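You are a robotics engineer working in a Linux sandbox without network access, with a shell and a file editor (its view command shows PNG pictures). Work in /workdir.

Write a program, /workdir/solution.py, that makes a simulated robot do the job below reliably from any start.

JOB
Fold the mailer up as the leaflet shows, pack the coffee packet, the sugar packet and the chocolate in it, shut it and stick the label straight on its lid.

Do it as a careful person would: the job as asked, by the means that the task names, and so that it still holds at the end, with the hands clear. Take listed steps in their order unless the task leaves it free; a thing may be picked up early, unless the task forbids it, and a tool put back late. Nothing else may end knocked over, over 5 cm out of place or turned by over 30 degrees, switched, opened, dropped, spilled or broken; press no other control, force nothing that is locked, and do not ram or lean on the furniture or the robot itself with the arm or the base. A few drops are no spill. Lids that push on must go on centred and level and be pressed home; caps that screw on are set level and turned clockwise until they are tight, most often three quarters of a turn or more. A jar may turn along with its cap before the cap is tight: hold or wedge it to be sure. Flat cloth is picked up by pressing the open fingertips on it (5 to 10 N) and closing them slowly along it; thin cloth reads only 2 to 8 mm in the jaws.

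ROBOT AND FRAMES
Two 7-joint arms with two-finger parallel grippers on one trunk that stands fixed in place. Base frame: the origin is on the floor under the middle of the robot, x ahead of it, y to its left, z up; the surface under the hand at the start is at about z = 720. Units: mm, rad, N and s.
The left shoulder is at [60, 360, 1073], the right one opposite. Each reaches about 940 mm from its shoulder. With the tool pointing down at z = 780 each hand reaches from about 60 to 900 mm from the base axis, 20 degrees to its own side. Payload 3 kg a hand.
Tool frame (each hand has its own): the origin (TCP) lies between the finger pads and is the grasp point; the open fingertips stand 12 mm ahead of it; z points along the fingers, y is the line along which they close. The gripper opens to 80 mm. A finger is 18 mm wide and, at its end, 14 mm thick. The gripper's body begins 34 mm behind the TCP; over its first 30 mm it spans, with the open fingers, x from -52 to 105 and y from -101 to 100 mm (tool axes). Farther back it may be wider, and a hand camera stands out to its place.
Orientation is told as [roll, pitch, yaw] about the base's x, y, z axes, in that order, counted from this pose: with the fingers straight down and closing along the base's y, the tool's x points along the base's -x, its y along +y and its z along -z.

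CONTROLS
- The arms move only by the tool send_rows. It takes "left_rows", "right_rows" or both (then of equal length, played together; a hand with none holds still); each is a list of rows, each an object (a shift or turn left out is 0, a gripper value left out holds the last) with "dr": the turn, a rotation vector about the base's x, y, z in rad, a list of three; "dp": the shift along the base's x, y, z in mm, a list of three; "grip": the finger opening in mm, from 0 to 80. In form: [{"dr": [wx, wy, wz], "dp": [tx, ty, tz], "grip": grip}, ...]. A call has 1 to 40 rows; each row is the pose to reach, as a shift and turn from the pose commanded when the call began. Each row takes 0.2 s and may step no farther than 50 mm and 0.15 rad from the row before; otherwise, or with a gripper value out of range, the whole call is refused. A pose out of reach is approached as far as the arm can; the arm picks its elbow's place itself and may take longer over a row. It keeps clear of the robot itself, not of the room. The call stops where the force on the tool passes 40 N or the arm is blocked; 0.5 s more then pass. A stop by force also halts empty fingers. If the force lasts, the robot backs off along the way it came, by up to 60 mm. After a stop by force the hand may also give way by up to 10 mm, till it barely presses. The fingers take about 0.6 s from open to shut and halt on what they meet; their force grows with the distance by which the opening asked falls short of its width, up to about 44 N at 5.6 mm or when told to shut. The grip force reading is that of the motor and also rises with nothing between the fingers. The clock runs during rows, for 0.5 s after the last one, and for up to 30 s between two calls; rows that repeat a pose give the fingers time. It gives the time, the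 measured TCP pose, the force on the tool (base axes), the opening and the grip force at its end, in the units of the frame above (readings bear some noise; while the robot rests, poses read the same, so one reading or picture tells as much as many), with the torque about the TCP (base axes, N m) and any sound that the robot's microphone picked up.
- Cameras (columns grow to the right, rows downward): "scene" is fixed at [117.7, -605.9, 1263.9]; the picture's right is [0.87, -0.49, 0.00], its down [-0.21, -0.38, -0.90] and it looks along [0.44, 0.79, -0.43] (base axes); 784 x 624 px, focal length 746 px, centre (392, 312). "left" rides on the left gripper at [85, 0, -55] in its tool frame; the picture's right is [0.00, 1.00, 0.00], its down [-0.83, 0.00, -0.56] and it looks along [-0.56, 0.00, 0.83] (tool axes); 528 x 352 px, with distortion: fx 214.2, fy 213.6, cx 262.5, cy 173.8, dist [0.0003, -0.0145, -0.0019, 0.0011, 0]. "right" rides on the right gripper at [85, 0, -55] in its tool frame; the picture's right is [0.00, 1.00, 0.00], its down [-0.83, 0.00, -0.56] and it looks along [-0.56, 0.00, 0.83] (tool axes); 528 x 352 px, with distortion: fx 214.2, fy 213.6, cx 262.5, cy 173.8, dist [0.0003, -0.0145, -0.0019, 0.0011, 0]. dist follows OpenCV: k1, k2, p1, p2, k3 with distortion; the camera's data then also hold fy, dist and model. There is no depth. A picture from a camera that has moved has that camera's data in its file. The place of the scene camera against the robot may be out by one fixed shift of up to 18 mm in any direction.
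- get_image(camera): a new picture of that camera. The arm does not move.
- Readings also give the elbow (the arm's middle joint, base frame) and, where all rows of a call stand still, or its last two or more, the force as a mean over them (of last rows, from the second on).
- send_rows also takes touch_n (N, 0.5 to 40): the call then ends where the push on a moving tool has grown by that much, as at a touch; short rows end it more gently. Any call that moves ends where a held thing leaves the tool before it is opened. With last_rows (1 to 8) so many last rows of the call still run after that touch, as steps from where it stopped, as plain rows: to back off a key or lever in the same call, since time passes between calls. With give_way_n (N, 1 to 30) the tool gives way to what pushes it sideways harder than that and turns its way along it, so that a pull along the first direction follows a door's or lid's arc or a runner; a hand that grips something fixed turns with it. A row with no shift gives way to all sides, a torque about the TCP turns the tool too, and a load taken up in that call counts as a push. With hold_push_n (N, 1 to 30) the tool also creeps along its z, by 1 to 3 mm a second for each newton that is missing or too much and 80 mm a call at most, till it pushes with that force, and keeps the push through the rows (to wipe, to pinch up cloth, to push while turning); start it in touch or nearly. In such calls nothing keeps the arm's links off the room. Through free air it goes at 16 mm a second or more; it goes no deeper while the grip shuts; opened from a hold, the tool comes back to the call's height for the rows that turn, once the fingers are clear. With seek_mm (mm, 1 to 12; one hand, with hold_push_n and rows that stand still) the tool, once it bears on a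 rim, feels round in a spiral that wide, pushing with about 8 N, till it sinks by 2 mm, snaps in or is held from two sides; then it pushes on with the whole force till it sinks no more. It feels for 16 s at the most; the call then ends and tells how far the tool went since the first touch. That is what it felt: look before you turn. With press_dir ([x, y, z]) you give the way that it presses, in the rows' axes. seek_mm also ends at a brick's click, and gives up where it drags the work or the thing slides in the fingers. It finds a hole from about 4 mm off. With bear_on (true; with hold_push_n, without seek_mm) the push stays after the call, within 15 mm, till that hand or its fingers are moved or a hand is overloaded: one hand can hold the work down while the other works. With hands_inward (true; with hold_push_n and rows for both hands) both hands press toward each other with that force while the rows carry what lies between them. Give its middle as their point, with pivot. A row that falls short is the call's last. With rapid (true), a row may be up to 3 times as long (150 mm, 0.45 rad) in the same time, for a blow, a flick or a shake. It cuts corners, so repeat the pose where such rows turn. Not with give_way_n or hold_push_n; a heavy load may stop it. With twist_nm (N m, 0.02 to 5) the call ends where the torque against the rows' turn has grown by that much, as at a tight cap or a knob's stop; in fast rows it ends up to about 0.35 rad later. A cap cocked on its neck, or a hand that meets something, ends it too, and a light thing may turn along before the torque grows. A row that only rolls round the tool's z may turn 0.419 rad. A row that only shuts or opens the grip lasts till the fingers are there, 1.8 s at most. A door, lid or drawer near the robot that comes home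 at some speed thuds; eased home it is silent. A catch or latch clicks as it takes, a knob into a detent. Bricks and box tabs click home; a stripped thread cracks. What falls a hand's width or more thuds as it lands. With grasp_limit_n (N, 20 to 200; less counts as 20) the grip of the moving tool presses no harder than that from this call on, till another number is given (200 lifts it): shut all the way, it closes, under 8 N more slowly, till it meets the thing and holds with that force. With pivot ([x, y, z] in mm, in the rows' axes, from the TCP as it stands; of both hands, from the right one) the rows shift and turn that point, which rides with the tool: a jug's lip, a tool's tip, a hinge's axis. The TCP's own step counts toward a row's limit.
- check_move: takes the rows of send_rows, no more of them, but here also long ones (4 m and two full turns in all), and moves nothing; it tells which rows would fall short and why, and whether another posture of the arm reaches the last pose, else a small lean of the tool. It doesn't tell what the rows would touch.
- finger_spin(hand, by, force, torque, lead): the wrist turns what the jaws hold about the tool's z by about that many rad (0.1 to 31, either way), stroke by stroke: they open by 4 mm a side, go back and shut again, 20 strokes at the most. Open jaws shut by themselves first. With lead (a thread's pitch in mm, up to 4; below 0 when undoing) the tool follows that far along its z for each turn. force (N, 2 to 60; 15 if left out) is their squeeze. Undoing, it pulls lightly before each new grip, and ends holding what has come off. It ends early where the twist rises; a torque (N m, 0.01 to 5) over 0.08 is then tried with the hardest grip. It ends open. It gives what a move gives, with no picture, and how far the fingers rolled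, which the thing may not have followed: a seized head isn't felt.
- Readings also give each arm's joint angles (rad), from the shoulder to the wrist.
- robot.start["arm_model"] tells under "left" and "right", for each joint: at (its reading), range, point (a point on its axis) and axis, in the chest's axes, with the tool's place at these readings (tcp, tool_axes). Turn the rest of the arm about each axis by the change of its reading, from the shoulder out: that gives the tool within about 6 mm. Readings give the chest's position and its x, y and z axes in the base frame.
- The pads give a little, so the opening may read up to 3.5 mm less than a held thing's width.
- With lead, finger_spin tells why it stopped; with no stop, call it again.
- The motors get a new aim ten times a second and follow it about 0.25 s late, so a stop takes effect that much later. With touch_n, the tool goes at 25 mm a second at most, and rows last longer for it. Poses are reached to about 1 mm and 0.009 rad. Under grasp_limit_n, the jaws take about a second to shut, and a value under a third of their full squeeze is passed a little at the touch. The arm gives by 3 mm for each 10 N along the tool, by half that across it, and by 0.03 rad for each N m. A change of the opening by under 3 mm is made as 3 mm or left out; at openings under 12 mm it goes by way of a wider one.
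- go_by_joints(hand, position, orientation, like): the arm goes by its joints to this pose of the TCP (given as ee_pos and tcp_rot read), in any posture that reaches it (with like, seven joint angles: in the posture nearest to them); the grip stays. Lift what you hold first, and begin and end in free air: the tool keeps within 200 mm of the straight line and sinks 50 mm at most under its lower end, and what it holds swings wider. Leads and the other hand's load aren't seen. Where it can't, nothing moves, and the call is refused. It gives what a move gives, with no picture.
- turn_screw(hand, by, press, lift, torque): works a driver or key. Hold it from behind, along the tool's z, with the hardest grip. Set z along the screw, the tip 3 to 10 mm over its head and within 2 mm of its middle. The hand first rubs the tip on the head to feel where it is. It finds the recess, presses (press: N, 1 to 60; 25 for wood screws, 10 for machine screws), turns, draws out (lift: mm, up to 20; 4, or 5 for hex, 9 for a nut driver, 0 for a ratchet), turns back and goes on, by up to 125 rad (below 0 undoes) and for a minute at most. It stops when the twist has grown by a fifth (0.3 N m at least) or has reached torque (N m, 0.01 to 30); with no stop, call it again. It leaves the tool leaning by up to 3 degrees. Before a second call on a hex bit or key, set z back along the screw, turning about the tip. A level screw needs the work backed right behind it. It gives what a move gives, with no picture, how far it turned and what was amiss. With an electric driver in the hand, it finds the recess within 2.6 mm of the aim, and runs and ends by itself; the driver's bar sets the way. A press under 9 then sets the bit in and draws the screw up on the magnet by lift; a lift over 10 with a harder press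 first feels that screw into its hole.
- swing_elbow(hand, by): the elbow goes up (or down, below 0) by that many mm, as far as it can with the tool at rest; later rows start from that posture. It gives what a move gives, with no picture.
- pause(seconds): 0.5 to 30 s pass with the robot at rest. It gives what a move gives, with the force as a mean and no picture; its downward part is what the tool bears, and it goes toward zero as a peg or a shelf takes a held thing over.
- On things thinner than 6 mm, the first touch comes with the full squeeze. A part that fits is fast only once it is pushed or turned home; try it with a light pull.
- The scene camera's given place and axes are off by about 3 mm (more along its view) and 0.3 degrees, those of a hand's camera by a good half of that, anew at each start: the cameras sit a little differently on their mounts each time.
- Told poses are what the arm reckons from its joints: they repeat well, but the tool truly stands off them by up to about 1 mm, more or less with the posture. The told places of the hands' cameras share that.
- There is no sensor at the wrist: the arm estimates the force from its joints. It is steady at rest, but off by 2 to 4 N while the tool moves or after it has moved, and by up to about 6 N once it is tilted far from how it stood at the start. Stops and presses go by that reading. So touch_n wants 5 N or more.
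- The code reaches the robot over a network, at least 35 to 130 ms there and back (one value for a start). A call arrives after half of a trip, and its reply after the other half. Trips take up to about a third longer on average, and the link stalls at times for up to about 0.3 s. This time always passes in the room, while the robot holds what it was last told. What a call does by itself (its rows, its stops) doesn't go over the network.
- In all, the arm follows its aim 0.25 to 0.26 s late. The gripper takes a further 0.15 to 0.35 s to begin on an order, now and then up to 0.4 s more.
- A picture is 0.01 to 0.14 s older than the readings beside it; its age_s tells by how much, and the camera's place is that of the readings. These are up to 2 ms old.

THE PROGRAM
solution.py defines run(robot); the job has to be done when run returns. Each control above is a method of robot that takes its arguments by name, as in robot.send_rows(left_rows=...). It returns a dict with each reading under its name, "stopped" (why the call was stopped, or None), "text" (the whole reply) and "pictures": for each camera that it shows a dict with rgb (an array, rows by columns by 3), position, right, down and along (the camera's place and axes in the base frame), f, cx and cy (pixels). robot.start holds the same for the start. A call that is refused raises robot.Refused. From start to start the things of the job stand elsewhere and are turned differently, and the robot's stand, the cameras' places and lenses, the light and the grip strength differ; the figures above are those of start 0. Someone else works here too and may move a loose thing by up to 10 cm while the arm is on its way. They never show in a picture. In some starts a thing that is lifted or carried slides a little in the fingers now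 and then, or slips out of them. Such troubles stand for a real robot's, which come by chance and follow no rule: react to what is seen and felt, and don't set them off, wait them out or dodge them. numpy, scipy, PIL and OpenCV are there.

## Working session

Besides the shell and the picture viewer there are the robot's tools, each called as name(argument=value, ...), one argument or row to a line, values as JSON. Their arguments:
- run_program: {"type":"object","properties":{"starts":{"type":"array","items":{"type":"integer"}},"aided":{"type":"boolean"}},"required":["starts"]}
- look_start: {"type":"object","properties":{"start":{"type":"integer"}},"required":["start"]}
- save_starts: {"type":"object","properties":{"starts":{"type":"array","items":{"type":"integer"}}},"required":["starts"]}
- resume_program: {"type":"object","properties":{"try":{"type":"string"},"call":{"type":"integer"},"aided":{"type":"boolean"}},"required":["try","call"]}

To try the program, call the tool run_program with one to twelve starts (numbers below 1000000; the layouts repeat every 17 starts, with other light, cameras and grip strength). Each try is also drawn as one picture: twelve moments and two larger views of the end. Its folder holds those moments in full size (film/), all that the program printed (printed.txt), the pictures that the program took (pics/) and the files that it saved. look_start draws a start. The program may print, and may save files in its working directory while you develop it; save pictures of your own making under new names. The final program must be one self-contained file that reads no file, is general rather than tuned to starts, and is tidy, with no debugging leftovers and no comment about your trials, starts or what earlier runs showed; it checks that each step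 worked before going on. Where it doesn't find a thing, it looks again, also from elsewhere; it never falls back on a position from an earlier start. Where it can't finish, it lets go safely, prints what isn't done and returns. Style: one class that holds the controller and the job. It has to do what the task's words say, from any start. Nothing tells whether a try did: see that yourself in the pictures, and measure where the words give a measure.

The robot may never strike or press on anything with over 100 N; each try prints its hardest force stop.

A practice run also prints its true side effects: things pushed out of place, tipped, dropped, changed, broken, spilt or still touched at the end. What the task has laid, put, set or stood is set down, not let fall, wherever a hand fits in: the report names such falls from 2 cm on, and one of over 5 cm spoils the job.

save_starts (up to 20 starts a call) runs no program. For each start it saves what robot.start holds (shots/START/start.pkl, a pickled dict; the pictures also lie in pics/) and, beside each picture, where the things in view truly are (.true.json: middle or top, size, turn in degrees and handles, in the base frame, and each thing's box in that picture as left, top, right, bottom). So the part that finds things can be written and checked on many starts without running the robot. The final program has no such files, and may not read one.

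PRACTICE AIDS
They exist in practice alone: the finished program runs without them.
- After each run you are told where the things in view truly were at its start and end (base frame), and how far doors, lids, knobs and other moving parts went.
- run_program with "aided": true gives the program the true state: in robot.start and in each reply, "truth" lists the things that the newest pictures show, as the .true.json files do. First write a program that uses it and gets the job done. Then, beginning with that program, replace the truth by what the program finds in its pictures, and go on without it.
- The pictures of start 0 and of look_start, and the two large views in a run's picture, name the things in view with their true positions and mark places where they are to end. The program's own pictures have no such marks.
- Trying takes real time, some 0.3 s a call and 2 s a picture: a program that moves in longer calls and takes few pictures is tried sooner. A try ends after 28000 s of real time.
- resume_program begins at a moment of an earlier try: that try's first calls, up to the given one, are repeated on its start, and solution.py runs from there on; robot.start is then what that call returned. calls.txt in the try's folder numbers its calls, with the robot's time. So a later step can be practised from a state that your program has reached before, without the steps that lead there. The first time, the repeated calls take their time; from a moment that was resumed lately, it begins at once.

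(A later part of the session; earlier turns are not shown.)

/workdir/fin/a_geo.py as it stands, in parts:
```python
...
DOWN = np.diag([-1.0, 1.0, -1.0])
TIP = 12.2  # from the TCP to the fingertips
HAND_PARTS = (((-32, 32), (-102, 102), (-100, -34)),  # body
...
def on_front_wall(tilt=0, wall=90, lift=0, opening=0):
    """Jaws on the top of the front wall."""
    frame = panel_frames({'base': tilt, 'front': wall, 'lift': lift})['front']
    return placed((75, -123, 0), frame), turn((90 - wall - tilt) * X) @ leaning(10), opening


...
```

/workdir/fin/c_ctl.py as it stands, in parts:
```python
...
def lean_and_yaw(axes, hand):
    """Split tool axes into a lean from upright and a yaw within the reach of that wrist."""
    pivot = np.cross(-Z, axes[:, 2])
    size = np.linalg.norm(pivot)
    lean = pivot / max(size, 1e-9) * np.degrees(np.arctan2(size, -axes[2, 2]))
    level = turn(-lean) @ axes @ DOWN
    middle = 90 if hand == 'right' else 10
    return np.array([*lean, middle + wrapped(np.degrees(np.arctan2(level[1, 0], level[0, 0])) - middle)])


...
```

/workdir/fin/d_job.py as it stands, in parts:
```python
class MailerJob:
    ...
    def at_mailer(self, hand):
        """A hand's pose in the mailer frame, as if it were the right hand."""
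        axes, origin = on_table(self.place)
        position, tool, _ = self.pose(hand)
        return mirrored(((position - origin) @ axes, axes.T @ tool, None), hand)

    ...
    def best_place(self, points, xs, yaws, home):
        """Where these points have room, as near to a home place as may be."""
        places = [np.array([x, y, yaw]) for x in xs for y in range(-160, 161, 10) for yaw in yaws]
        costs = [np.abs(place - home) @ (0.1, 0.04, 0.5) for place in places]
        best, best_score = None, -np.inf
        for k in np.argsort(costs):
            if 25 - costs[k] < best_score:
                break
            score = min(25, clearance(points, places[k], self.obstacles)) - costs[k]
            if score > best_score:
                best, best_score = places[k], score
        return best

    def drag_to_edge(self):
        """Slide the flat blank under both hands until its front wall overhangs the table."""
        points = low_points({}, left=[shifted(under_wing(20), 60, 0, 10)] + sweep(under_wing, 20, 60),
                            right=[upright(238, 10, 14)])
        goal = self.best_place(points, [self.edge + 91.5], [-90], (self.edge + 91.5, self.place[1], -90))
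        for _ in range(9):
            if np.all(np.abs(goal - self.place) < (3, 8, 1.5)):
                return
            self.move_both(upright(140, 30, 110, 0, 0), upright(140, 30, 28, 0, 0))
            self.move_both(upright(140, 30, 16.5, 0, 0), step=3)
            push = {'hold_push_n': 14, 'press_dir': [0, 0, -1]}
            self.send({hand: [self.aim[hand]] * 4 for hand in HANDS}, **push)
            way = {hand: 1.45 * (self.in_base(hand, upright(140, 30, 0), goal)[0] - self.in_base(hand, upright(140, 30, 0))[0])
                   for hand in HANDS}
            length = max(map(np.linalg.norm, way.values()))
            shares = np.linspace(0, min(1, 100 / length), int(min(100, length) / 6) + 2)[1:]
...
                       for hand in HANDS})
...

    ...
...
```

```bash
            self.send({hand: [shifted(self.aim[hand], *way[hand] * share) for share in shares] for hand in HANDS}, **push)
            self.send({hand: self.rows_through(hand, [shifted(self.aim[hand], 0, 0, 60), self.in_base(hand, VIEW)], 45)
                       for hand in HANDS})
            self.look(HANDS)
        raise RuntimeError('the blank does not follow the hands')

    def set_down(self, holder, place):
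        """Carry the mailer by its front wall to a place and hold it down there."""
        self.move(holder, on_front_wall(lift=5), step=15)
        self.place = place
        self.move(holder, on_front_wall(lift=5), step=15)
        self.move(holder, on_front_wall(lift=-8), step=2, touch_n=6)
        self.bear(holder, 13)

    def make_room(self, holder, **poses):
        """Shift the mailer to where it and the working hand are clear of the other things."""
        points = low_points(self.shape, **poses)
        nearest = max(400, self.edge + 90)
        place = self.best_place(points, np.arange(nearest, max(nearest, 480) + 1, 10), range(-105, -74, 5),
                                (470, self.place[1] / 2, -90))
        if (holder not in self.loaded or self.place[0] < nearest - 10 or
                clearance(points, self.place, self.obstacles) < min(25, clearance(points, place, self.obstacles)) - 6):
            self.set_down(holder, place)

    def change_holder(self, hand):
        """Take the front wall over from the other hand."""
        pose = on_front_wall(opening=50)
        self.approach(hand, shifted(pose, 110, 0, 110), shifted(pose, 10, 0, 60), pose)
        self.grip(hand, 0)
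        self.loaded.add(hand)
        self.release(OTHER[hand], shifted(pose, 150, 0, 130))
        self.bear(hand, 15)

    # ------------------------------------------------------------ folding

    def raise_back_wall(self):
        """Rock the blank on the table's edge to get a finger under the lid, then crease the back wall."""
        self.drag_to_edge()
        start = under_wing(20)
        self.move('left', (np.array([260, 200, 200]), pointing((-0.8, 0, -0.6), -Y), 0), shifted(start, 70, 0, 90))
        self.move('right', upright(0, -138, 130, -90), upright(0, -138, 26, -90))
        self.move('right', upright(0, -138, 15 - 0.5 * (129 + self.edge - self.place[0]), -90), step=3)
        self.move('left', shifted(start, 60, 0, 10))
        self.move('left', start, step=15)
        self.move('right', upright(0, -138, 30, -90), step=3)
        self.move('right', upright(0, -138, 90, -90))
        self.press('right', 0, 0, leaning(0, -17, -90))
        self.move('left', *sweep(under_wing, 20, 100, 5))
        self.wait(10)
        self.move('left', *sweep(under_wing, 100, 45, 5))
        self.release('right')
        self.look(['right'], {'back': (52, 25), 'lid': (3, 8), 'left wing': (8, 10)})
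        self.press('right', 238, 10, leaning())
        self.move('left', *sweep(under_wing, 45, 137, 5))
        self.release('right')
        self.look(['right'], {'back': (132, 15), 'lid': (8, 10), 'left wing': (8, 10)})
        start = behind_back_wall(125)
        self.move('right', shifted(start, 130, 30, 90), shifted(start, 0, 15, 60), start)
        self.move('right', behind_back_wall(152), step=2)
        self.loaded.add('right')
        self.wait(15)
        self.move('right', start, step=4)
        self.loaded.discard('right')
        self.move('right', shifted(start, 0, 15, 60), shifted(start, 190, 0, 90), VIEW)
        self.look(['right'], {'back': (132, 15), 'lid': (8, 10), 'left wing': (8, 10)})
        self.press('right', 238, 10, leaning())
        self.move('left', *sweep(under_wing, 137, 72, 5), shifted(under_wing(72), 120, 15, 60), VIEW)
        self.release('right')
        self.look(HANDS, {'back': (90, 25), 'lid': (0, 8), 'left wing': (4, 10)})

    def raise_front_wall(self):
        """Tip the blank onto its lid, take the front wall that now stands up, and set the base down under it."""
        start = self.shape['back'] + 0.7 * self.shape['lid'] + 15
        self.move('left', upright(260, -40, 290, -90, 0), before_lid(start))
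        self.move('left', *sweep(before_lid, start, 18, 4), upright(150, 250, 300, -90, 0), VIEW)
        self.look(HANDS, {'base': (75, 25), 'back': (75, 25), 'lift': (0, 5), 'lid': (0, 8)})
        tilt, lift = self.shape['base'], self.shape['lift']
        slope = max(tilt, 72)
        pose = on_front_wall(tilt, 0, lift)[0], on_front_wall(tilt, slope - tilt)[1], 70
        self.approach('right', shifted(pose, 0, 0, 70), shifted(pose, 0, 0, 60), pose)
        self.grip('right', 0)
        self.move('right', *sweep(lambda t: on_front_wall(t, np.interp(t, (0, tilt), (90, slope)) - t,
                                                          np.interp(t, (0, 20, tilt), (5, 2, lift))), tilt, 0, 4.5))
        self.shape.update({'base': 0, 'lift': 0, 'front': 90, 'back': 70})

    def turn_wing_back(self, hand):
        """Bend a wing out of the way of the work in front of it."""
        back = self.shape['back']
        pose = on_wing(back, 0, 80)
        self.approach(hand, shifted(backed(pose, 60), 40, 0, 20), backed(pose, 60), pose)
        self.grip(hand, 5)
        self.move(hand, *sweep(lambda b: on_wing(b, 0), back, 86, 4), *sweep(lambda w: on_wing(86, w), 0, -100))
        self.wait(8)
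        self.move(hand, *sweep(lambda w: on_wing(86, w), -100, -56))
        self.grip(hand, 40)
        clear = backed(on_wing(86, -56, 40), 60)
        self.move(hand, clear, shifted(clear, 80, -60, 30), VIEW)
        self.look([hand], {'back': (84, 12), 'lid': (0, 6), f'{hand} wing': (-50, 35)})

    def fold_ears(self, hand):
        holder, back_ear, front_ear = OTHER[hand], f'{hand} back ear', f'{hand} front ear'
        poses = sweep(lambda ear: behind_back_ear(ear, 85), -24, 100, 25) + sweep(behind_front_ear, -14, 40, 25)
        self.make_room(holder, **{hand: poses + [backed(poses[0], 60)]})
        self.look([hand], {'back': (72, 25), 'lid': (0, 6), f'{hand} wing': (3, 10), back_ear: (-8, 12)})
        self.turn_wing_back(hand)

        def pushing(ear):
            return behind_back_ear(ear, self.shape['back'])
        near = backed(pushing(-24), 60)
        self.approach(hand, shifted(near, 40, 0, 60), near, pushing(-24))
        self.move(hand, *sweep(pushing, -24, 145))
        self.wait(10)
        self.move(hand, *sweep(pushing, 145, 68), shifted(pushing(68), 40, -20, 80), shifted(behind_front_ear(-14), 0, 0, 80))
        self.move(hand, behind_front_ear(-14), step=15)
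        self.move(hand, *sweep(behind_front_ear, -14, 145))
        self.wait(10)
        self.move(hand, *sweep(behind_front_ear, 145, 70), shifted(behind_front_ear(70), 30, 0, 90), VIEW)
        self.look([hand], {'back': (76, 15), 'lid': (0, 6), back_ear: (88, 30), front_ear: (85, 30)})

    def get_under_flap(self, hand):
        """Tilt the mailer back so that the flat side flap comes down on the fingers."""
        holder = OTHER[hand]
        lift = self.at_mailer(holder)[0][2] - on_front_wall()[0][2]
        self.move(holder, *sweep(lambda tilt: on_front_wall(tilt, lift=lift), 0, 30, 4.5))
        tip = spot({'base': 30, 'lift': lift}, 'base', (248, -36, -1.5))
        pose = from_side(tip[0], tip[2] - 22, 58, 0, -14, -30)
        self.move(hand, shifted(pose, 60, 0, 120), shifted(pose, 40, 0, 5))
        self.move(hand, pose, step=15)
        self.move(holder, *sweep(lambda tilt: on_front_wall(tilt, lift=lift + 1), 30, 0, 4.5))
        self.bear(holder, 15)

    def stand_back_wall_up(self, hand):
        self.move(hand, shifted(behind_tuck(58), 200, 0, 50), behind_tuck(58), *sweep(behind_tuck, 58, 88, 4),
                  *[behind_tuck(88)] * 2, *sweep(behind_tuck, 88, 72, 6), shifted(behind_tuck(72), 0, 0, 50),
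                  shifted(behind_tuck(72), 220, -80, 50), VIEW)
        self.look([hand], {'back': (87, 12), 'lid': (0, 6)})

    def roll_side_wall(self, hand):
        """Roll the upright flap over the ears, pinch it flat and press it down until its tabs click."""
        self.move(hand, from_side(118, 115, 50, 0, 0), *sweep(over_side_wall, 0, 60, 5),
                  *sweep(lambda pitch: astride_side_wall(110.5, 62, pitch, 54), 52, 90, 5.5),
                  *sweep(lambda z: astride_side_wall(110.5, z, 90, np.interp(z, (36, 62), (42, 54))), 62, 36, 4))
        self.loaded.add(hand)
        for _ in range(3):
            self.move(hand, *[astride_side_wall(110, 36, pitch, 28) for pitch in (92, 94, 96)])
            self.move(hand, *[astride_side_wall(109.5, 36, 96, 18, 0)] * 5)
            for pitch in (90, 84, 80):
                self.move(hand, *[astride_side_wall(109.5, 36, pitch, max(10, self.width(hand) - 2), 0)] * 2)
                if self.width(hand) < 12:
                    break
            if self.width(hand) < 12:
                break
            self.grip(hand, 28)
        for z in (36, 33, 30, 28, 26, 24):
            self.move(hand, *[opened(astride_side_wall(109.3, z, 90, 10), None)] * 2, grasp_limit_n=20)
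            if 'click' in self.state['text'] or self.support(hand) > 27:
                break
        eased = opened(astride_side_wall(109.3, 35, 90, 10), None)
        self.move(hand, eased, eased)
        self.grip(hand, 50, grasp_limit_n=200)
        self.release(hand, shifted(eased, 100, 0, 110))

    def fold_side_wall(self, hand):
        outer, top, inner = (f'{hand} {name}' for name in ('outer wall', 'wall top', 'inner wall'))
        self.make_room(OTHER[hand], **{hand: [under_flap(24), shifted(under_flap(35), 70, 0, 25), under_flap(50)]})
        self.look([hand], {'back': (self.shape['back'], 10), 'lid': (0, 6)})
        self.get_under_flap(hand)
        self.move(hand, *sweep(under_flap, 24, 98, 6))
        self.wait(3)
        self.move(hand, *sweep(under_flap, 98, 35, 6), shifted(under_flap(35), 70, 0, 30), shifted(under_flap(35), 70, 0, 150), VIEW)
        self.look([hand], {'back': (self.shape['back'], 15), 'lid': (0, 6), outer: (46, 25), top: (6, 8), inner: (4, 8)})
        if self.shape['back'] < 85:
            self.stand_back_wall_up(hand)
        self.approach(hand, shifted(under_flap(35), 70, 0, 150), shifted(under_flap(35), 60, 0, 20), under_flap(35))
        self.move(hand, *sweep(under_flap, 35, 88, 6))
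        self.roll_side_wall(hand)
        self.look([hand], {'back': (88, 6), 'lid': (0, 6), outer: (90, 10), top: (80, 20), inner: (99, 30)})

    def fold(self):
        self.fold_ears('left')
        self.change_holder('left')
        self.fold_ears('right')
        self.fold_side_wall('right')
        self.change_holder('right')
        self.fold_side_wall('left')
        self.set_down('right', self.best_place(low_points(self.shape), [470], [-90], (470, 0, -90)))
        self.release('right', shifted(on_front_wall(opening=50), 150, 0, 130))
        self.look(HANDS, {'back': (88, 6), 'lid': (0, 6)})

    # ------------------------------------------------------------ packing

    def pack(self, name):
        (_, width, height), x, lean = PACKETS[name]['size'], PACKETS[name]['x'], PACKETS[name]['lean']
        self.travel('left', OVER_BOARD)
        centre, yaw = self.find_packet(name)
        along = turn(yaw * Z)[0:3, 0]
        along = along if along @ (-1, 0.3, 0) > 0 else -along
        reach = TIP + height - 8.5  # from the TCP down to the packet's underside
        pose = centre + 8 * along + (reach - height / 2) * Z, pointing(-Z, along), width + 10
        self.travel('left', shifted(pose, 0, 0, 70), shifted(pose, 0, 0, 22))
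        self.travel('left', pose, step=5, touch_n=8)
        self.grip('left', 0, grasp_limit_n=20)
        self.travel('left', opened(shifted(pose, 0, 0, 110), None))
        z = 8 + reach * cos(lean) + width / 2 * sin(abs(lean)) if lean else 43.5
        pose = np.array([x + reach * sin(lean), -4, z]), leaning(lean, 0, -90), None
        beside, above = (np.array([310, -20, 140]), pose[1], None), shifted(pose, 0, -8, 125 - z)
        self.move('left', beside, above, shifted(pose, 0, 0, 50))
        self.move('left', pose, step=5, touch_n=8)
        self.grip('left', width + 5)
        self.move('left', above, shifted(beside, 0, 0, 30))

    # ------------------------------------------------------------ shutting

    def hold_side_wall(self, hand):
        pose = on_side_wall(50)
        self.approach(hand, shifted(pose, 110, -20, 130), shifted(pose, 0, -15, 50), pose)
        self.grip(hand, 0, grasp_limit_n=20)
        self.loaded.add(hand)

    def let_go_of_side_wall(self, hand):
        self.grip(hand, 50)
        self.loaded.discard(hand)
        self.move(hand, shifted(on_side_wall(50), 0, -15, 50), shifted(on_side_wall(50), 150, -10, 130), VIEW)

    def fold_wing(self, hand):
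        start = behind_wing(-64)
        self.approach(hand, shifted(start, 110, -60, 110), shifted(start, 20, 10, 70), start)
        self.move(hand, *sweep(behind_wing, -64, 148))
        self.wait(10)
        self.move(hand, *sweep(behind_wing, 148, 65), shifted(behind_wing(65), 60, -30, 70), VIEW)
        self.look([hand], {'back': (90, 5), 'lid': (0, 10), f'{hand} wing': (86, 30)})

    def fold_tuck(self, peak=114):
        lid = self.shape['lid'] + self.shape['back'] - 90
        pose = on_tuck(0, lid, 50)
        self.approach('right', shifted(pose, 160, -60, 60), shifted(pose, 0, 0, 60), pose)
        self.grip('right', 0)
        self.move('right', *sweep(lambda tuck: on_tuck(tuck, np.interp(tuck, (0, 100), (lid, -10))), 0, peak, 7))
        self.wait(8)
        self.move('right', *sweep(lambda tuck: on_tuck(tuck, np.interp(tuck, (70, peak), (0, -10))), peak, 70, 7))
        self.grip('right', 40)
        self.move('right', backed(on_tuck(70, 0, 40), 55))

    def close_lid(self):
        lid, tuck = self.shape['lid'] + self.shape['back'] - 90, self.shape['tuck']
        bending = [(0, tuck - 8, 48, -25, 20), (6, 95, 42, -25, 8), (10, 112, 38, -28, 0)]
        pressing = [(0, 68, 23, 46), (4, 70, 10, 80), (10, 88, 0, 80)]
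        start = astride_tuck(lid, *blend(bending, 0))
        self.move('right', backed(start, 50))
        self.move('right', start, step=15)
        self.move('right', *[astride_tuck(lid, *blend(bending, k)) for k in range(11)],
                  *sweep(lambda angle: astride_tuck(angle, 112, 38, np.interp(angle, (0, 68), (-28, -45))), lid, 68, 4),
                  *[on_lid(*blend(pressing, k)) for k in range(11)])
        self.move('right', on_lid(92), step=1, touch_n=10)
        self.wait(8)
        self.move('right', shifted(on_lid(90), 0, 0, 30), step=10)
        self.move('right', shifted(on_lid(90), 0, 0, 120), VIEW)
        self.look(HANDS, {'back': (91, 3), 'lid': (90, 30), 'tuck': (90, 5)})

    def shut(self):
        self.move('left', VIEW)
        self.look(HANDS, {'back': (90, 5), 'lid': (0, 10)})
        self.hold_side_wall('right')
        self.fold_wing('left')
        self.hold_side_wall('left')
        self.let_go_of_side_wall('right')
        self.fold_wing('right')
        self.fold_tuck()
        self.let_go_of_side_wall('left')
        self.look(['left'], {'back': (90, 5), 'lid': (0, 12), 'tuck': (66, 30)})
        self.close_lid()

    # ------------------------------------------------------------ labelling

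    def label(self):
        self.travel('right', OVER_FEEDER)
        centre, yaw = self.find_label()
        ahead = turn(yaw * Z) @ Y
        axes = turn(yaw * Z) @ LABEL_AXES
        pose = centre - 48 * ahead + 9 * Z, axes, 30
        self.travel('right', shifted(pose, *-60 * ahead + 90 * Z))
        self.tidy_arm('right')
        self.travel('right', shifted(pose, *-40 * ahead))
        self.travel('right', pose, step=10)
        self.grip('right', 0)
        self.travel('right', *[opened(shifted(pose, *ahead * forward + up * Z), 0)
                               for forward, up in ((2, 18), (10, 43), (25, 73), (25, 113))], step=5)

        def laying(angle, radius=97, up=0):
            return np.array([19, 57 - radius * cos(angle), 76 + radius * sin(angle) + up]) - TIP * LABEL_AXES[:, 2], LABEL_AXES, 0
        self.move('right', laying(52, up=50))
        self.move('right', laying(52, up=8), step=10)
        self.move('right', laying(52, up=-2), laying(40, 96), laying(28, 95), laying(16, 95), laying(8, 94.5), step=4)
        loose = opened(shifted(laying(8, 94.5), *7 * LABEL_AXES[:, 1] * np.sign(LABEL_AXES[2, 1])), 14)
        self.move('right', *[loose] * 6)
        self.move('right', shifted(loose, 0, -30, 0), step=2)
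        self.move('right', shifted(loose, 0, -50, 80), VIEW)
        self.look(HANDS, {'back': (91, 3), 'lid': (90, 30), 'tuck': (90, 5)})

    def steps(self):
        return [self.survey, self.raise_back_wall, self.raise_front_wall,
                lambda: self.fold_ears('left'), lambda: self.change_holder('left'), lambda: self.fold_ears('right'),
                lambda: self.fold_side_wall('right'), lambda: self.change_holder('right'), lambda: self.fold_side_wall('left'),
                self.leave, *[lambda name=name: self.pack(name) for name in PACKETS], self.shut, self.label]

    def leave(self):
        self.set_down('right', self.best_place(low_points(self.shape), [470], [-90], (470, 0, -90)))
        self.release('right', shifted(on_front_wall(opening=50), 150, 0, 130))
        self.look(HANDS, {'back': (88, 6), 'lid': (0, 6)})

    def survey(self):
        self.send({hand: self.rows_through(hand, [pose], 45) for hand, pose in (('left', OVER_BOARD), ('right', OVER_FEEDER))})
        packets = np.array([self.find_packet(name)[0] for name in PACKETS])
        row = packets[-1] - packets[0]
        centre, yaw = self.find_label()
        self.obstacles = [((*packets.mean(0)[:2], np.degrees(np.arctan2(row[1], row[0]))), (280, 150, 30)),
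                          ((*(centre + turn(yaw * Z) @ (14 * Y))[:2], yaw), (120, 145, 76))]
        self.place = np.array([450.0, 0, -90])
        self.move_both(VIEW)
        self.find_blank()
        self.move_both(VIEW)
        self.look(HANDS)
EOF
cat >> a_geo.py <<'EOF'
OVER_BOARD = np.array([500.0, 370, 1020]), DOWN, 80
OVER_FEEDER = np.array([480.0, -320, 1020]), DOWN, 80
LABEL_AXES = pointing((0, cos(38), -sin(38)), X)
PACKETS = {'coffee packet': {'size': (110, 52, 20), 'x': 56, 'lean': -15},
           'sugar packet': {'size': (90, 48, 18), 'x': -58, 'lean': 15},
           'chocolate': {'size': (100, 45, 17), 'x': -2, 'lean': 0}}
EOF
cat > z_dev.py <<'EOF'


# ================================================================ development harness
import pickle, base64, traceback
np.set_printoptions(suppress=True, linewidth=220, precision=1)
TN = {n: 'mailer ' + {'front': 'front wall', 'back': 'back wall', 'tuck': 'tuck flap'}.get(n, n.replace('wing', 'lid wing')) for n in PANELS if n != 'base'}
PIV = {'front': ((0, -69), (-1, 0)), 'back': ((0, 69), (1, 0)), 'left outer wall': ((-108.3, 0), (0, 1)), 'right outer wall': ((108.3, 0), (0, -1))}
def short(n): return ''.join(w[0] for w in n.split()).upper() if ' ' in n else n
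class Counting:
    def __init__(s, robot, calls, pics): s.r = robot; s.calls = calls; s.pics = pics; s.Refused = robot.Refused; s.start = robot.start
    def __getattr__(s, k):
        f = getattr(s.r, k)
        def g(**kw):
            out = f(**kw); s.calls += 1; return out
        return g
class Dev(MailerJob):
    KEEP = ('aim', 'loaded', 'place', 'shape', 'edge', 'obstacles', 'arms', 'true_shape')
    def __init__(s, robot, saved=None):
        super().__init__(Counting(robot, saved['calls'] if saved else 0, 0)); s.true_shape = {}; s.log = []; s.marks = {}; s.first = 0; s.tag = ''
        if saved:
            s.__dict__.update(saved['state']); s.first = saved['step']
    def shots(s, cams):
        T = {}; P = {}
        for c in cams:
            r = s.robot.get_image(camera=c); P[c] = {k: v for k, v in r['pictures'][c].items() if k != 'rgb'}; P[c]['call'] = s.robot.calls
            P[c]['png'] = cv2.imencode('.png', r['pictures'][c]['rgb'])[1].tobytes() if c != 'scene' else None
            for t in r['truth']: T[t['name']] = t
        return T, P
    def truth(s, T):
        A = []; B = []
        for k, (p, ax) in PIV.items():
            t = T.get(TN[k])
            if t:
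                for d in (-40, 40): A.append(np.array([*p, 1.5]) + d * np.array([*ax, 0])); B.append(np.array(t['pivot']) + d * np.array(t['axis']))
        if 'mailer' in T: A.append([0, 0, 1.5]); B.append(T['mailer']['centre'])
        seen = {k: T[n]['now'] for k, n in TN.items() if n in T}; s.true_shape.update(seen)
        if len(A) < 3: return None, seen, 0
        A = np.array(A, float); B = np.array(B, float)
        Q = Rotation.align_vectors(B - B.mean(0), A - A.mean(0))[0].as_matrix(); t = B.mean(0) - Q @ A.mean(0)
        e = Rotation.from_matrix(Q).as_euler('xyz', degrees=True); C = Q @ [0, 69, 1.5] + t
        seen.update(base=-e[0], lift=C[2] - 721.5); s.true_shape.update(seen)
        return np.array([*(C - turn(e[2] * Z) @ (69 * Y))[:2], e[2]]), seen, e[1]
    def show(s, tag, place, seen, roll, before):
        ch = {k: v for k, v in s.true_shape.items() if abs(v - before.get(k, 0)) > 1.5}
        print('%s t%.0f c%d' % (tag, s.state['time'], s.robot.calls), place, ('roll%.0f ' % roll if abs(roll) > 1.5 else '') + ' '.join('%s=%.0f' % (short(k), v) for k, v in ch.items()))
    def peek(s, tag='peek', cams=('scene', 'left', 'right')):
        before = dict(s.true_shape); T, P = s.shots(cams); s.show(' .' + tag, *s.truth(T), before); return T
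    def record(s, kind, **kw):
        s.log.append(dict(kind=kind, tag=s.tag, poses={h: s.pose(h) for h in HANDS}, **kw))
    def look(s, hands, guess={}):
        before = dict(s.true_shape); T, P = s.shots(('left', 'right', 'scene')); place, seen, roll = s.truth(T)
        s.record('look', hands=list(hands), guess=guess, place=s.place.copy(), shape=dict(s.shape), pics=P, true_place=place, true_shape=dict(s.true_shape), seen=seen, roll=roll, T=T)
        s.show(' ' + traceback.extract_stack()[-2].name[:14], place, seen, roll, before)
        if place is not None: s.place = place
        s.shape.update({k: s.true_shape.get(k, 0) for k in guess})
    def find_thing(s, name, cam):
        T, P = s.shots((cam,)); 
        if name not in T: T.update(s.shots(('scene',))[0])
        s.record('thing', name=name, pics=P, T=T); t = T[name]
        return np.array(t['centre'], float), t['yaw']
    def find_packet(s, name): return s.find_thing(name, 'left')
    def find_label(s): return s.find_thing('label', 'right')
    def find_blank(s):
        s.look(HANDS); e = []
        for h in HANDS:
            p = s.log[-1]['pics'][h]; rgb = cv2.imdecode(np.frombuffer(p['png'], np.uint8), 1)
            xs = np.arange(190, 420, 1.0); Xg, Yg = np.meshgrid(xs, -SIDE[h] * np.arange(150, 260, 5.))
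            Q = np.c_[Xg.ravel(), Yg.ravel(), np.full(Xg.size, 720.)] - p['position']; z = Q @ p['along']
            u = (Q @ p['right'] / z * p['f'] + p['cx']).astype(np.float32).reshape(Xg.shape); v = (Q @ p['down'] / z * p['f'] + p['cy']).astype(np.float32).reshape(Xg.shape)
            im = cv2.remap(rgb, u, v, cv2.INTER_LINEAR).astype(float) + 3
            g = np.convolve(np.median(np.log(im[..., 1] / im[..., 2]), 0), [1] * 8 + [-1] * 8, 'valid'); e.append((g.max(), xs[np.argmax(g) + 8] - 0.5))
        s.edge = max(e)[1]; print(' edge', np.array(e).ravel())
    def send(s, paths, **kw):
        for h, path in paths.items():
            prev = s.aim[h][0]; g = s.width(h)
            for p, R, gg in path:
                g = g if gg is None else gg; P = hand_points((p, R, g), 300); z = P[:, 2] - TABLE
                if z[:40].min() < 2 or (z[40:].min() < 2 and np.linalg.norm(p - prev) > 3.3 and not kw): raise RuntimeError('GUARD %s %s %.1f' % (h, p, z.min()))
                prev = p
        from scipy.spatial import cKDTree
        n = max(map(len, paths.values())); gap = 99
        for k in range(n):
            q = [opened(paths[h][min(k, len(paths[h]) - 1)] if h in paths else s.aim[h], s.width(h)) for h in HANDS]
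            if np.linalg.norm(q[0][0] - q[1][0]) < 420: gap = min(gap, cKDTree(hand_points(q[0], 12)).query(hand_points(q[1], 12), distance_upper_bound=30)[0].min())
        where = '%s:%d' % next((f.name, f.lineno) for f in traceback.extract_stack()[::-1] if f.name not in ('send', 'travel', 'move', 'approach', 'grip', 'wait', 'move_both', 'release', 'press', 'bear'))
        if gap < 12: print('   HANDGAP %.0f' % gap, where)
        try: super().send(paths, **kw)
        finally:
            for l in s.state['text'].split('\n'):
                if 'heard' in l: print('  ', l[:60], where)
                if 'out of reach' in l: print('   SHORT', l[:150], where)
    def go(s, last=99):
        try:
            for k, step in enumerate(s.steps()):
                if s.first <= k <= last:
                    s.marks[k] = dict(step=k, calls=s.robot.calls, state=pickle.loads(pickle.dumps({a: getattr(s, a) for a in s.KEEP})))
                    s.tag = k; print('#%d c%d' % (k, s.robot.calls)); step()
            s.marks[min(last, k) + 1] = dict(step=min(last, k) + 1, calls=s.robot.calls, state={a: getattr(s, a) for a in s.KEEP})
        except (RuntimeError, s.robot.Refused) as e:
            print('FAIL', str(e)[:200], [(f.name, f.lineno) for f in traceback.extract_tb(e.__traceback__)][1:-2]); s.peek('fail')
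        finally:
            pickle.dump(s.log, open('log.pkl', 'wb')); pickle.dump(s.marks, open('marks.pkl', 'wb'))
EOF
cat > mk.py <<'EOF'
#!/usr/bin/env python3
"""mk.py [last=N] [from=RUN:STEP] [x=extra.py]  builds the development solution.py"""
import sys,glob,pickle,base64,ast
o=dict(a.split('=') for a in sys.argv[1:])
src=''.join(open(f).read() for f in sorted(glob.glob('/workdir/fin/[a-y]_*.py')))
if 'final' in o:
    src+='\n\ndef run(robot):\n    MailerJob(robot).run()\n'
else:
    src+=open('/workdir/fin/z_dev.py').read(); saved='None'
    if 'from' in o:
        r,k=o['from'].split(':'); d=glob.glob('/workdir/runs/%03d_*'%int(r))[0]
        m=pickle.load(open(glob.glob(d+'/**/marks.pkl',recursive=True)[0],'rb'))[int(k)]
        saved='pickle.loads(base64.b64decode(%r))'%base64.b64encode(pickle.dumps(m)); print('resume',d.split('/')[-1],'call',m['calls'])
    if 'x' in o: src+=open(o['x']).read()
    src+='\ndef run(robot):\n    Dev(robot, %s).go(%s)\n'%(saved,o.get('last',99))
ast.parse(src); open('/workdir/solution.py','w').write(src)
EOF
chmod +x mk.py; ./mk.py; cat > /workdir/fin/fake.py <<'EOF'
# offline dry run with a fake robot: catches plain errors and prints clearance warnings
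import sys,pickle,time; sys.path.insert(0,'/workdir/dev'); import cam
exec(open('/workdir/solution.py').read())
class Fake:
    class Refused(Exception): pass
    def __init__(s,n):
        s.start=cam.start(n); s.st=dict(s.start); s.T=cam.truth(n); s.rows=0
    def send_rows(s,left_rows=None,right_rows=None,**kw):
        st=dict(s.st); st['stopped']=None; st['text']=''
        for h,rows in (('left',left_rows),('right',right_rows)):
            if rows:
                assert len(rows)<=40; p=np.zeros(3); r=Rotation.identity()
                for row in rows:
                    assert np.linalg.norm(row['dp']-p)<=50; q=Rotation.from_rotvec(row['dr']); assert (q*r.inv()).magnitude()<=0.15; p=np.array(row['dp']); r=q
                    if 'grip' in row: assert 0<=row['grip']<=80,row; st[h+'_gripper_width']=row['grip']
                st[h+'_ee_pos']=st[h+'_ee_pos']+p; st[h+'_tcp_rot']=(r*Rotation.from_euler('xyz',st[h+'_tcp_rot'])).as_euler('xyz'); n=len(rows)
        st['time']+=0.2*n+0.6; s.st=st; return st
    def go_by_joints(s,**kw): return s.st
class Dry(Dev):
    def look(s,hands,guess={}): s.shape.update({k:v[0] for k,v in guess.items()}); print(' look t%.0f'%s.state['time'],s.place)
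    def find_thing(s,name,cam): t=s.robot.r.T[name]; return np.array(t['centre']),t['yaw']
    def find_blank(s): s.edge=340; s.place=np.array([431.5,-36,-90])
    def drag_to_edge(s): pass
    def bear(s,h,f): s.loaded.add(h)
    def peek(s,*a): pass
import os; os.chdir('/tmp'); t=time.time(); Dry(Fake(int(sys.argv[1]))).go(); print(time.time()-t)
EOF
python fake.py 7 | tr '\n' '|'
```

```text
#0 c0| look t5 [431.5 -36.  -90. ]|#1 c3| look t50 [431.5 -36.  -90. ]| look t63 [431.5 -36.  -90. ]| look t92 [431.5 -36.  -90. ]| look t107 [431.5 -36.  -90. ]|#2 c37| look t120 [431.5 -36.  -90. ]|#3 c45| look t133 [470 -60 -90]| look t167 [470 -60 -90]| look t213 [470 -60 -90]|#4 c72|#5 c80| look t223 [470 -60 -90]| look t248 [470 -60 -90]| look t294 [470 -60 -90]|#6 c103| look t294 [470 -60 -90]| look t317 [470 -60 -90]| look t328 [470 -60 -90]|   HANDGAP 11 roll_side_wall:672| look t360 [470 -60 -90]|#7 c132|#8 c140| look t374 [460 -40 -85]|FAIL GUARD left [406.9 222.7 745.6] 0.4 [('<lambda>', 835), ('fold_side_wall', 699), ('get_under_flap', 660), ('move', 448)]|3.3080105781555176|
```

```bash
cd /workdir/fin; python - <<'EOF'
s=open('d_job.py').read()
s=s.replace("lift = self.at_mailer(holder)[0][2] - on_front_wall()[0][2]","lift = max(-2, self.at_mailer(holder)[0][2] - on_front_wall()[0][2])")
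i=s.index("    def fold(self):"); j=s.index("    # ------------------------------------------------------------ packing")
s=s[:i]+s[j:]
open('d_job.py','w').write(s)
EOF
./mk.py; python fake.py 7 | tail -22| tr '\n' '|'
```

```text
#9 c170| look t437 [470   0 -90]|#10 c176|#11 c185|#12 c194|#13 c203| look t501 [470   0 -90]| look t533 [470   0 -90]|   HANDGAP 6 hold_side_wall:737|   HANDGAP 5 hold_side_wall:737|   HANDGAP 5 hold_side_wall:738|   HANDGAP 5 let_go_of_side_wall:742|   HANDGAP 6 let_go_of_side_wall:744| look t571 [470   0 -90]|   HANDGAP 6 fold_tuck:759|   HANDGAP 6 fold_tuck:760|   HANDGAP 6 fold_tuck:761| look t599 [470   0 -90]| look t627 [470   0 -90]|#14 c252| look t660 [470   0 -90]|5.494840145111084|
```

run_program(
  starts=[7],
  aided=true,
)

```text
start 7: the program ran to its end; ended at 211 s after 118 calls; force stops 0; side effects: parcel front is still touched; parcel lid is still touched; parcel left dust is still touched; parcel flap is still touched; picture: runs/075_start7/film.png
truly, at the start (base frame, mm): mailer middle [485.0, -36.0, 721.0], turned -91.0 degrees; coffee packet middle [521.0, 327.0, 738.0], turned -94.0 degrees; mailer inside top [489.0, -36.0, 723.0], turned -91.0 degrees; sugar packet middle [608.0, 315.0, 737.0], turned -99.0 degrees; chocolate middle [695.0, 304.0, 736.0], turned -95.0 degrees; label middle [667.0, -465.0, 795.0], turned -89.0 degrees; order board middle [615.0, 315.0, 735.0], turned -97.0 degrees; mailer right outer wall middle [482.0, -181.0, 721.0], turned to 0.0 degrees (shut 90.0, open 0.0); mailer left inner wall middle [490.0, 188.0, 721.0], turned to 0.0 degrees (shut 90.0, open 0.0); mailer right wall top middle [481.0, -221.0, 721.0], turned to 0.0 degrees (shut 90.0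, open 0.0); mailer right back ear middle [587.0, -175.0, 721.0], turned to 0.0 degrees (shut 90.0, open 0.0); mailer left wall top middle [490.0, 149.0, 721.0], turned to 0.0 degrees (shut 90.0, open 0.0); mailer right inner wall middle [480.0, -260.0, 721.0], turned to 0.0 degrees (shut 90.0, open 0.0); mailer right front ear middle [378.0, -170.0, 721.0], turned to -0.0 degrees (shut 90.0, open 0.0); mailer back wall middle [591.0, -38.0, 721.0], turned to -0.0 degrees (shut 90.0, open 0.0); mailer left outer wall middle [489.0, 109.0, 721.0], turned to 0.0 degrees (shut 90.0, open 0.0)
truly, at the end (base frame, mm): mailer middle [465.0, -63.0, 728.0], turned -81.0 degrees; coffee packet middle [521.0, 327.0, 738.0], turned -94.0 degrees; mailer inside top [469.0, -62.0, 730.0], turned -81.0 degrees; sugar packet middle [608.0, 315.0, 737.0], turned -99.0 degrees; chocolate middle [695.0, 304.0, 736.0], turned -95.0 degrees; label middle [667.0, -465.0, 795.0], turned -89.0 degrees; mailer left lid wing middle [569.0, 34.0, 864.0], turned to -140.0 degrees (shut 90.0, open 0.0); mailer right front ear middle [415.0, -207.0, 765.0], turned to 1.1 degrees (shut 90.0, open 0.0); mailer lid middle [563.0, -43.0, 868.0], turned to 7.0 degrees (shut 90.0, open 0.0); mailer front wall middle [394.0, -73.0, 761.0], turned to 87.4 degrees (shut 90.0, open 0.0); mailer tuck flap middle [545.0, -43.0, 952.0], turned to 66.5 degrees (shut 90.0, open 0.0); mailer right outer wall middle [487.0, -206.0, 734.0], turned to 0.2 degrees (shut 90.0, open 0.0); mailer back wall middle [543.0, -50.0, 767.0], turned to 71.5 degrees (shut 90.0, open 0.0); mailer right wall top middle [493.0, -246.0, 735.0], turned to -0.0 degrees (shut 90.0, open 0.0); mailer left back ear middle [526.0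, 85.0, 760.0], turned to -6.8 degrees (shut 90.0, open 0.0); mailer right back ear middle [566.0, -184.0, 769.0], turned to -6.3 degrees (shut 90.0, open 0.0)
truly, parts that move: mailer right outer wall turns from 90 (shut) to 0 (open) degrees: 0 at the start, -0.1 to 0.6 on the way, 0.2 at the end; mailer left inner wall turns from 90 (shut) to 0 (open) degrees: 0 at the start, 0 to 0 on the way, -0 at the end; mailer right wall top turns from 90 (shut) to 0 (open) degrees: 0 at the start, 0 to 0.2 on the way, -0 at the end; mailer right back ear turns from 90 (shut) to 0 (open) degrees: 0 at the start, -23.9 to 0.1 on the way, -6.3 at the end; mailer left wall top turns from 90 (shut) to 0 (open) degrees: 0 at the start, 0 to 0.2 on the way, 0.1 at the end; mailer right inner wall turns from 90 (shut) to 0 (open) degrees: 0 at the start, 0 to 0 on the way, 0 at the end; mailer right front ear turns from 90 (shut) to 0 (open) degrees: -0 at the start, -0 to 2.8 on the way, 1.1 at the end; mailer back wall turns from 90 (shut) to 0 (open) degrees: -0 at the start, -1.3 to 146.2 on the way, 71.5 at the end
#0 c0
 find_blank t6 c9 [485.3 -36.1 -91.2] 
 edge [  2.8 338.5   2.3 339.5]
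 survey t7 c13 [485.4 -36.  -91.3] 
#1 c13
 drag_to_edge t20 c21 [ 447.  -121.1  -90.6] 
 drag_to_edge t31 c29 [ 426.4 -160.4  -89.8] 
 drag_to_edge t42 c37 [ 432. -148.  -90.] 
 raise_back_wal t91 c58 [ 418.  -153.2  -90.6] back=47 LW=17
 raise_back_wal t105 c68 [ 416.8 -153.4  -89.3] RBE=-2 LBE=-2 back=136 lid=7 LW=18
 raise_back_wal t135 c77 [ 406.9 -155.5  -87. ] RBE=-11 LBE=-11 back=134 lid=2 LW=17
 raise_back_wal t152 c87 [ 403.  -157.   -85.3] 
#2 c87
 raise_front_wa t168 c93 [ 413.5 -156.4  -85.2] RBE=-3 base=69 lift=3 LBE=-3
#3 c99
 fold_ears t185 c106 [469.  -78.6 -90.1] front=90 RBE=-6 base=-0 lift=0 back=67 lid=-0
   SHORT left hand out of reach, approached as far as the arm can: row 18 (row 18: joint 2, 7 at its end (1 is at the shoulder); short by 2.0 mm and 0.157 rad) turn_wing_back:626
FAIL row 1 steps farther than a row can; nothing moved [('<lambda>', 823), ('fold_ears', 637), ('turn_wing_back', 626), ('move', 448), ('travel', 444), ('send', 930), ('send', 423), ('g', 857)]
 .fail t211 c117 [464.9 -62.9 -81.6] roll-2 front=87 base=-3 lift=10 LBE=-7 back=72 lid=7 tuck=66 LW=-140
```

```bash
cd /workdir; ls runs/075_start7 runs/075_start7/film; sed -n 104,118p runs/075_start7/calls.txt | cut -c1-200
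```

```text
runs/075_start7:
calls.txt
film
film.png
log.pkl
marks.pkl
pics
printed.txt
solution.py

runs/075_start7/film:
00_0s.png
01_7s.png
02_26s.png
03_37s.png
04_56s.png
05_80s.png
06_97s.png
07_113s.png
08_135s.png
09_166s.png
10_198s.png
11_211s.png
104 185.1 s get_image
105 185.1 s get_image
106 185.2 s get_image
107 187.1 s send_rows
108 188.9 s go_by_joints
109 190.0 s send_rows
110 191.3 s send_rows
111 193.3 s send_rows
112 197.7 s send_rows
113 206.3 s send_rows
114 210.6 s send_rows
115 210.7 s get_image
116 210.8 s get_image
117 210.8 s get_image
```

View /workdir/runs/075_start7/film.png

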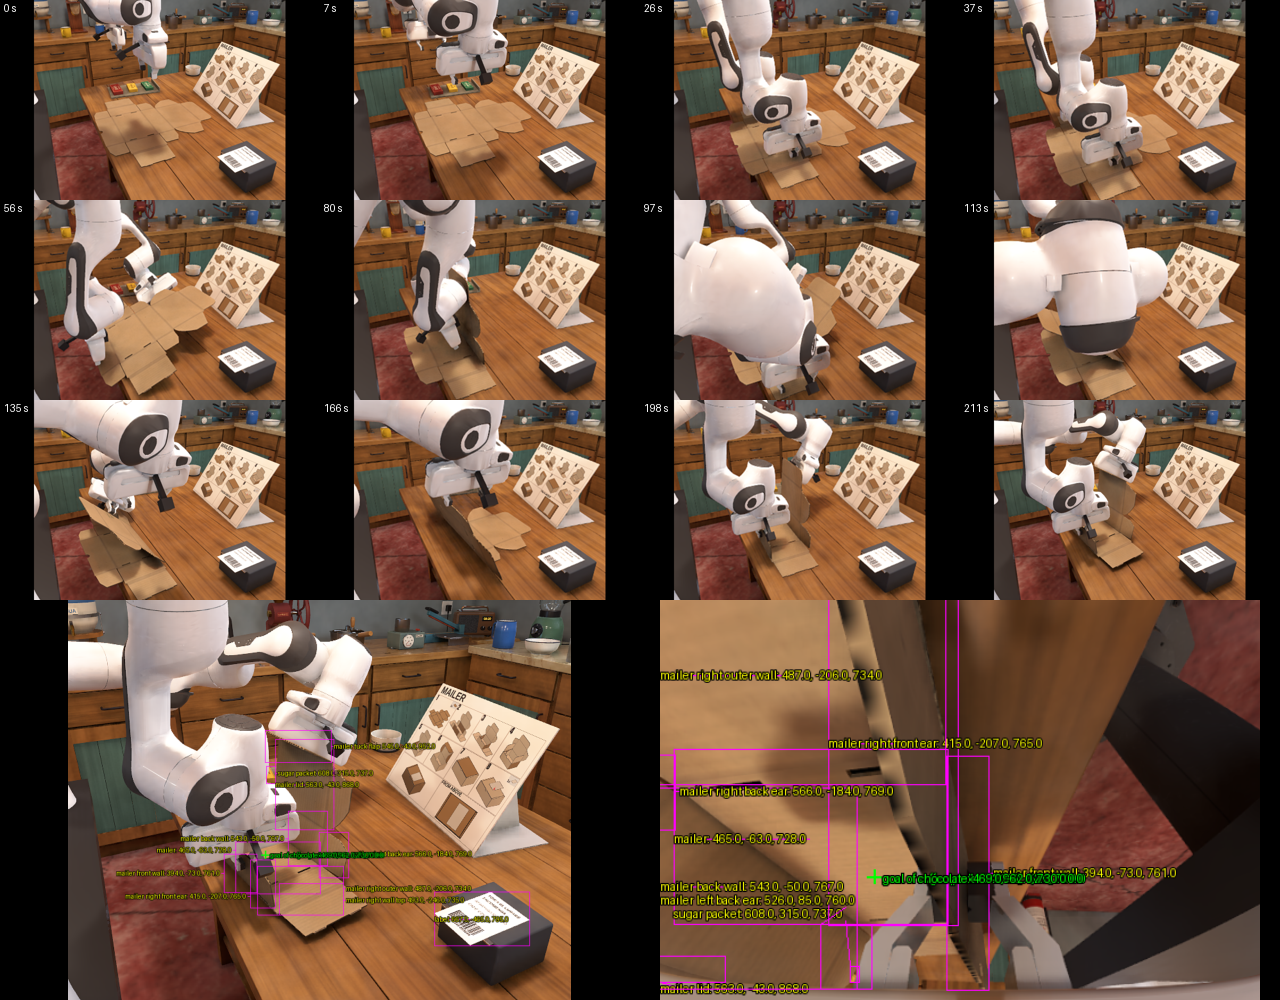

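```bash
cd /workdir/fin; python - <<'EOF'
s=open('c_ctl.py').read()
s=s.replace("middle = 90 if hand == 'right' else 10","middle = 85 if hand == 'right' else -55")
open('c_ctl.py','w').write(s)
s=open('d_job.py').read()
s=s.replace("1.45 * (self.in_base","1.1 * (self.in_base")
s=s.replace("if 25 - costs[k]","if ROOM - costs[k]").replace("min(25, clearance","min(ROOM, clearance")
open('d_job.py','w').write(s)
s=open('a_geo.py').read()
s=s.replace("TIP = 12.2","ROOM = 20  # wanted between the work and other things\nTIP = 12.2")
open('a_geo.py','w').write(s)
s=open('z_dev.py').read()
s=s.replace("        from scipy.spatial import cKDTree\n","""        for h, path in paths.items():
            if abs(lean_and_yaw(path[-1][1], h)[3] - lean_and_yaw(s.aim[h][1], h)[3]) > 200: print('   SPIN', h)
        from scipy.spatial import cKDTree
""")
open('z_dev.py','w').write(s)
EOF
./mk.py; python fake.py 7 | grep -v look | tr '\n' '|'; ./mk.py from=75:3
```

```text
#0 c0|#1 c3|#2 c37|#3 c45|#4 c71|#5 c79|#6 c102|   HANDGAP 11 roll_side_wall:673|#7 c131|#8 c139|   HANDGAP 11 roll_side_wall:673|#9 c169|#10 c175|#11 c184|#12 c193|#13 c202|   HANDGAP 6 hold_side_wall:738|   HANDGAP 5 hold_side_wall:738|   HANDGAP 5 hold_side_wall:739|   HANDGAP 5 let_go_of_side_wall:743|   HANDGAP 6 let_go_of_side_wall:745|   HANDGAP 6 fold_tuck:760|   HANDGAP 6 fold_tuck:761|   HANDGAP 6 fold_tuck:762|#14 c251|5.222972869873047|resume 075_start7 call 99
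```

resume_program(
  try="075_start7",
  call=99,
  aided=true,
)

```text
start 7: the program ran to its end; ended at 392 s after 97 calls; force stops 0; side effects: parcel front is still touched; picture: runs/076_start7/film.png
truly, at the start (base frame, mm): mailer middle [485.0, -36.0, 721.0], turned -91.0 degrees; coffee packet middle [521.0, 327.0, 738.0], turned -94.0 degrees; mailer inside top [489.0, -36.0, 723.0], turned -91.0 degrees; sugar packet middle [608.0, 315.0, 737.0], turned -99.0 degrees; chocolate middle [695.0, 304.0, 736.0], turned -95.0 degrees; label middle [667.0, -465.0, 795.0], turned -89.0 degrees; order board middle [615.0, 315.0, 735.0], turned -97.0 degrees; mailer right outer wall middle [482.0, -181.0, 721.0], turned to 0.0 degrees (shut 90.0, open 0.0); mailer left inner wall middle [490.0, 188.0, 721.0], turned to 0.0 degrees (shut 90.0, open 0.0); mailer right wall top middle [481.0, -221.0, 721.0], turned to 0.0 degrees (shut 90.0, open 0.0); mailer right back ear middle [587.0, -175.0, 721.0], turned to 0.0 degrees (shut 90.0, open 0.0); mailer left wall top middle [490.0, 149.0, 721.0], turned to 0.0 degrees (shut 90.0, open 0.0); mailer right inner wall middle [480.0, -260.0, 721.0], turned to 0.0 degrees (shut 90.0, open 0.0); mailer right front ear middle [378.0, -170.0, 721.0], turned to -0.0 degrees (shut 90.0, open 0.0); mailer back wall middle [591.0, -38.0, 721.0], turned to -0.0 degrees (shut 90.0, open 0.0); mailer left outer wall middle [489.0, 109.0, 721.0], turned to 0.0 degrees (shut 90.0, open 0.0)
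truly, at the end (base frame, mm): mailer middle [473.0, -77.0, 722.0], turned -89.0 degrees; mailer inside top [477.0, -77.0, 723.0], turned -89.0 degrees; sugar packet middle [608.0, 315.0, 737.0], turned -99.0 degrees; label middle [667.0, -465.0, 795.0], turned -89.0 degrees; mailer left front ear middle [433.0, 30.0, 757.0], turned to 84.6 degrees (shut 90.0, open 0.0); mailer front wall middle [404.0, -79.0, 758.0], turned to 89.3 degrees (shut 90.0, open 0.0); mailer left outer wall middle [470.0, 68.0, 722.0], turned to 0.1 degrees (shut 90.0, open 0.0); mailer left back ear middle [512.0, 32.0, 759.0], turned to 83.4 degrees (shut 90.0, open 0.0); mailer back wall middle [545.0, -76.0, 758.0], turned to 85.7 degrees (shut 90.0, open 0.0); mailer left inner wall middle [469.0, 147.0, 722.0], turned to -0.0 degrees (shut 90.0, open 0.0); mailer right front ear middle [437.0, -185.0, 757.0], turned to 86.3 degrees (shut 90.0, open 0.0); mailer lid middle [553.0, -76.0, 862.0], turned to 0.1 degrees (shut 90.0, open 0.0); mailer right back ear middle [516.0, -182.0, 759.0], turned to 89.5 degrees (shut 90.0, open 0.0); mailer right outer wall middle [476.0, -211.0, 748.0], turned to 46.4 degrees (shut 90.0, open 0.0); mailer right lid wing middle [577.0, -190.0, 861.0], turned to -51.1 degrees (shut 90.0, open 0.0); mailer right inner wall middle [477.0, -261.0, 809.0], turned to 2.2 degrees (shut 90.0, open 0.0)
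truly, parts that move: mailer right outer wall turns from 90 (shut) to 0 (open) degrees: 0 at the start, -0.1 to 90.3 on the way, 46.4 at the end; mailer left inner wall turns from 90 (shut) to 0 (open) degrees: 0 at the start, 0 to 0 on the way, -0 at the end; mailer right wall top turns from 90 (shut) to 0 (open) degrees: 0 at the start, -0.3 to 13.2 on the way, 13.1 at the end; mailer right back ear turns from 90 (shut) to 0 (open) degrees: 0 at the start, -23.9 to 151.3 on the way, 89.5 at the end; mailer left wall top turns from 90 (shut) to 0 (open) degrees: 0 at the start, 0 to 0.2 on the way, 0.1 at the end; mailer right inner wall turns from 90 (shut) to 0 (open) degrees: 0 at the start, -0.2 to 7.9 on the way, 2.2 at the end; mailer right front ear turns from 90 (shut) to 0 (open) degrees: -0 at the start, -0 to 143.3 on the way, 86.3 at the end; mailer back wall turns from 90 (shut) to 0 (open) degrees: -0 at the start, -1.3 to 146.2 on the way, 85.7 at the end
#3 c99
 fold_ears t185 c106 [469.8 -78.6 -90.3] front=90 RBE=-6 base=-0 lift=0 back=66 lid=-0
 turn_wing_back t214 c119 [469.1 -78.5 -90.2] back=84 LW=-53
 fold_ears t264 c135 [468.  -78.9 -90. ] LFE=85 LBE=84 back=69
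#4 c135
#5 c144
 fold_ears t280 c147 [469.2 -78.4 -89.7] 
 turn_wing_back t308 c160 [470.8 -78.  -89.2] back=85 RW=-51
 fold_ears t358 c176 [471.  -78.6 -89.5] RFE=85 RBE=89 back=72
#6 c176
 fold_side_wall t358 c179 [471.  -78.5 -89.5] 
 fold_side_wall t383 c191 [473.1 -77.4 -88.8] RIW=2 back=69
FAIL row 1 steps farther than a row can; nothing moved [('<lambda>', 825), ('fold_side_wall', 706), ('stand_back_wall_up', 666), ('move', 449), ('travel', 445), ('send', 933), ('send', 424), ('g', 858)]
 .fail t392 c195 [473.2 -77.4 -88.7] ROW=46 back=86
```

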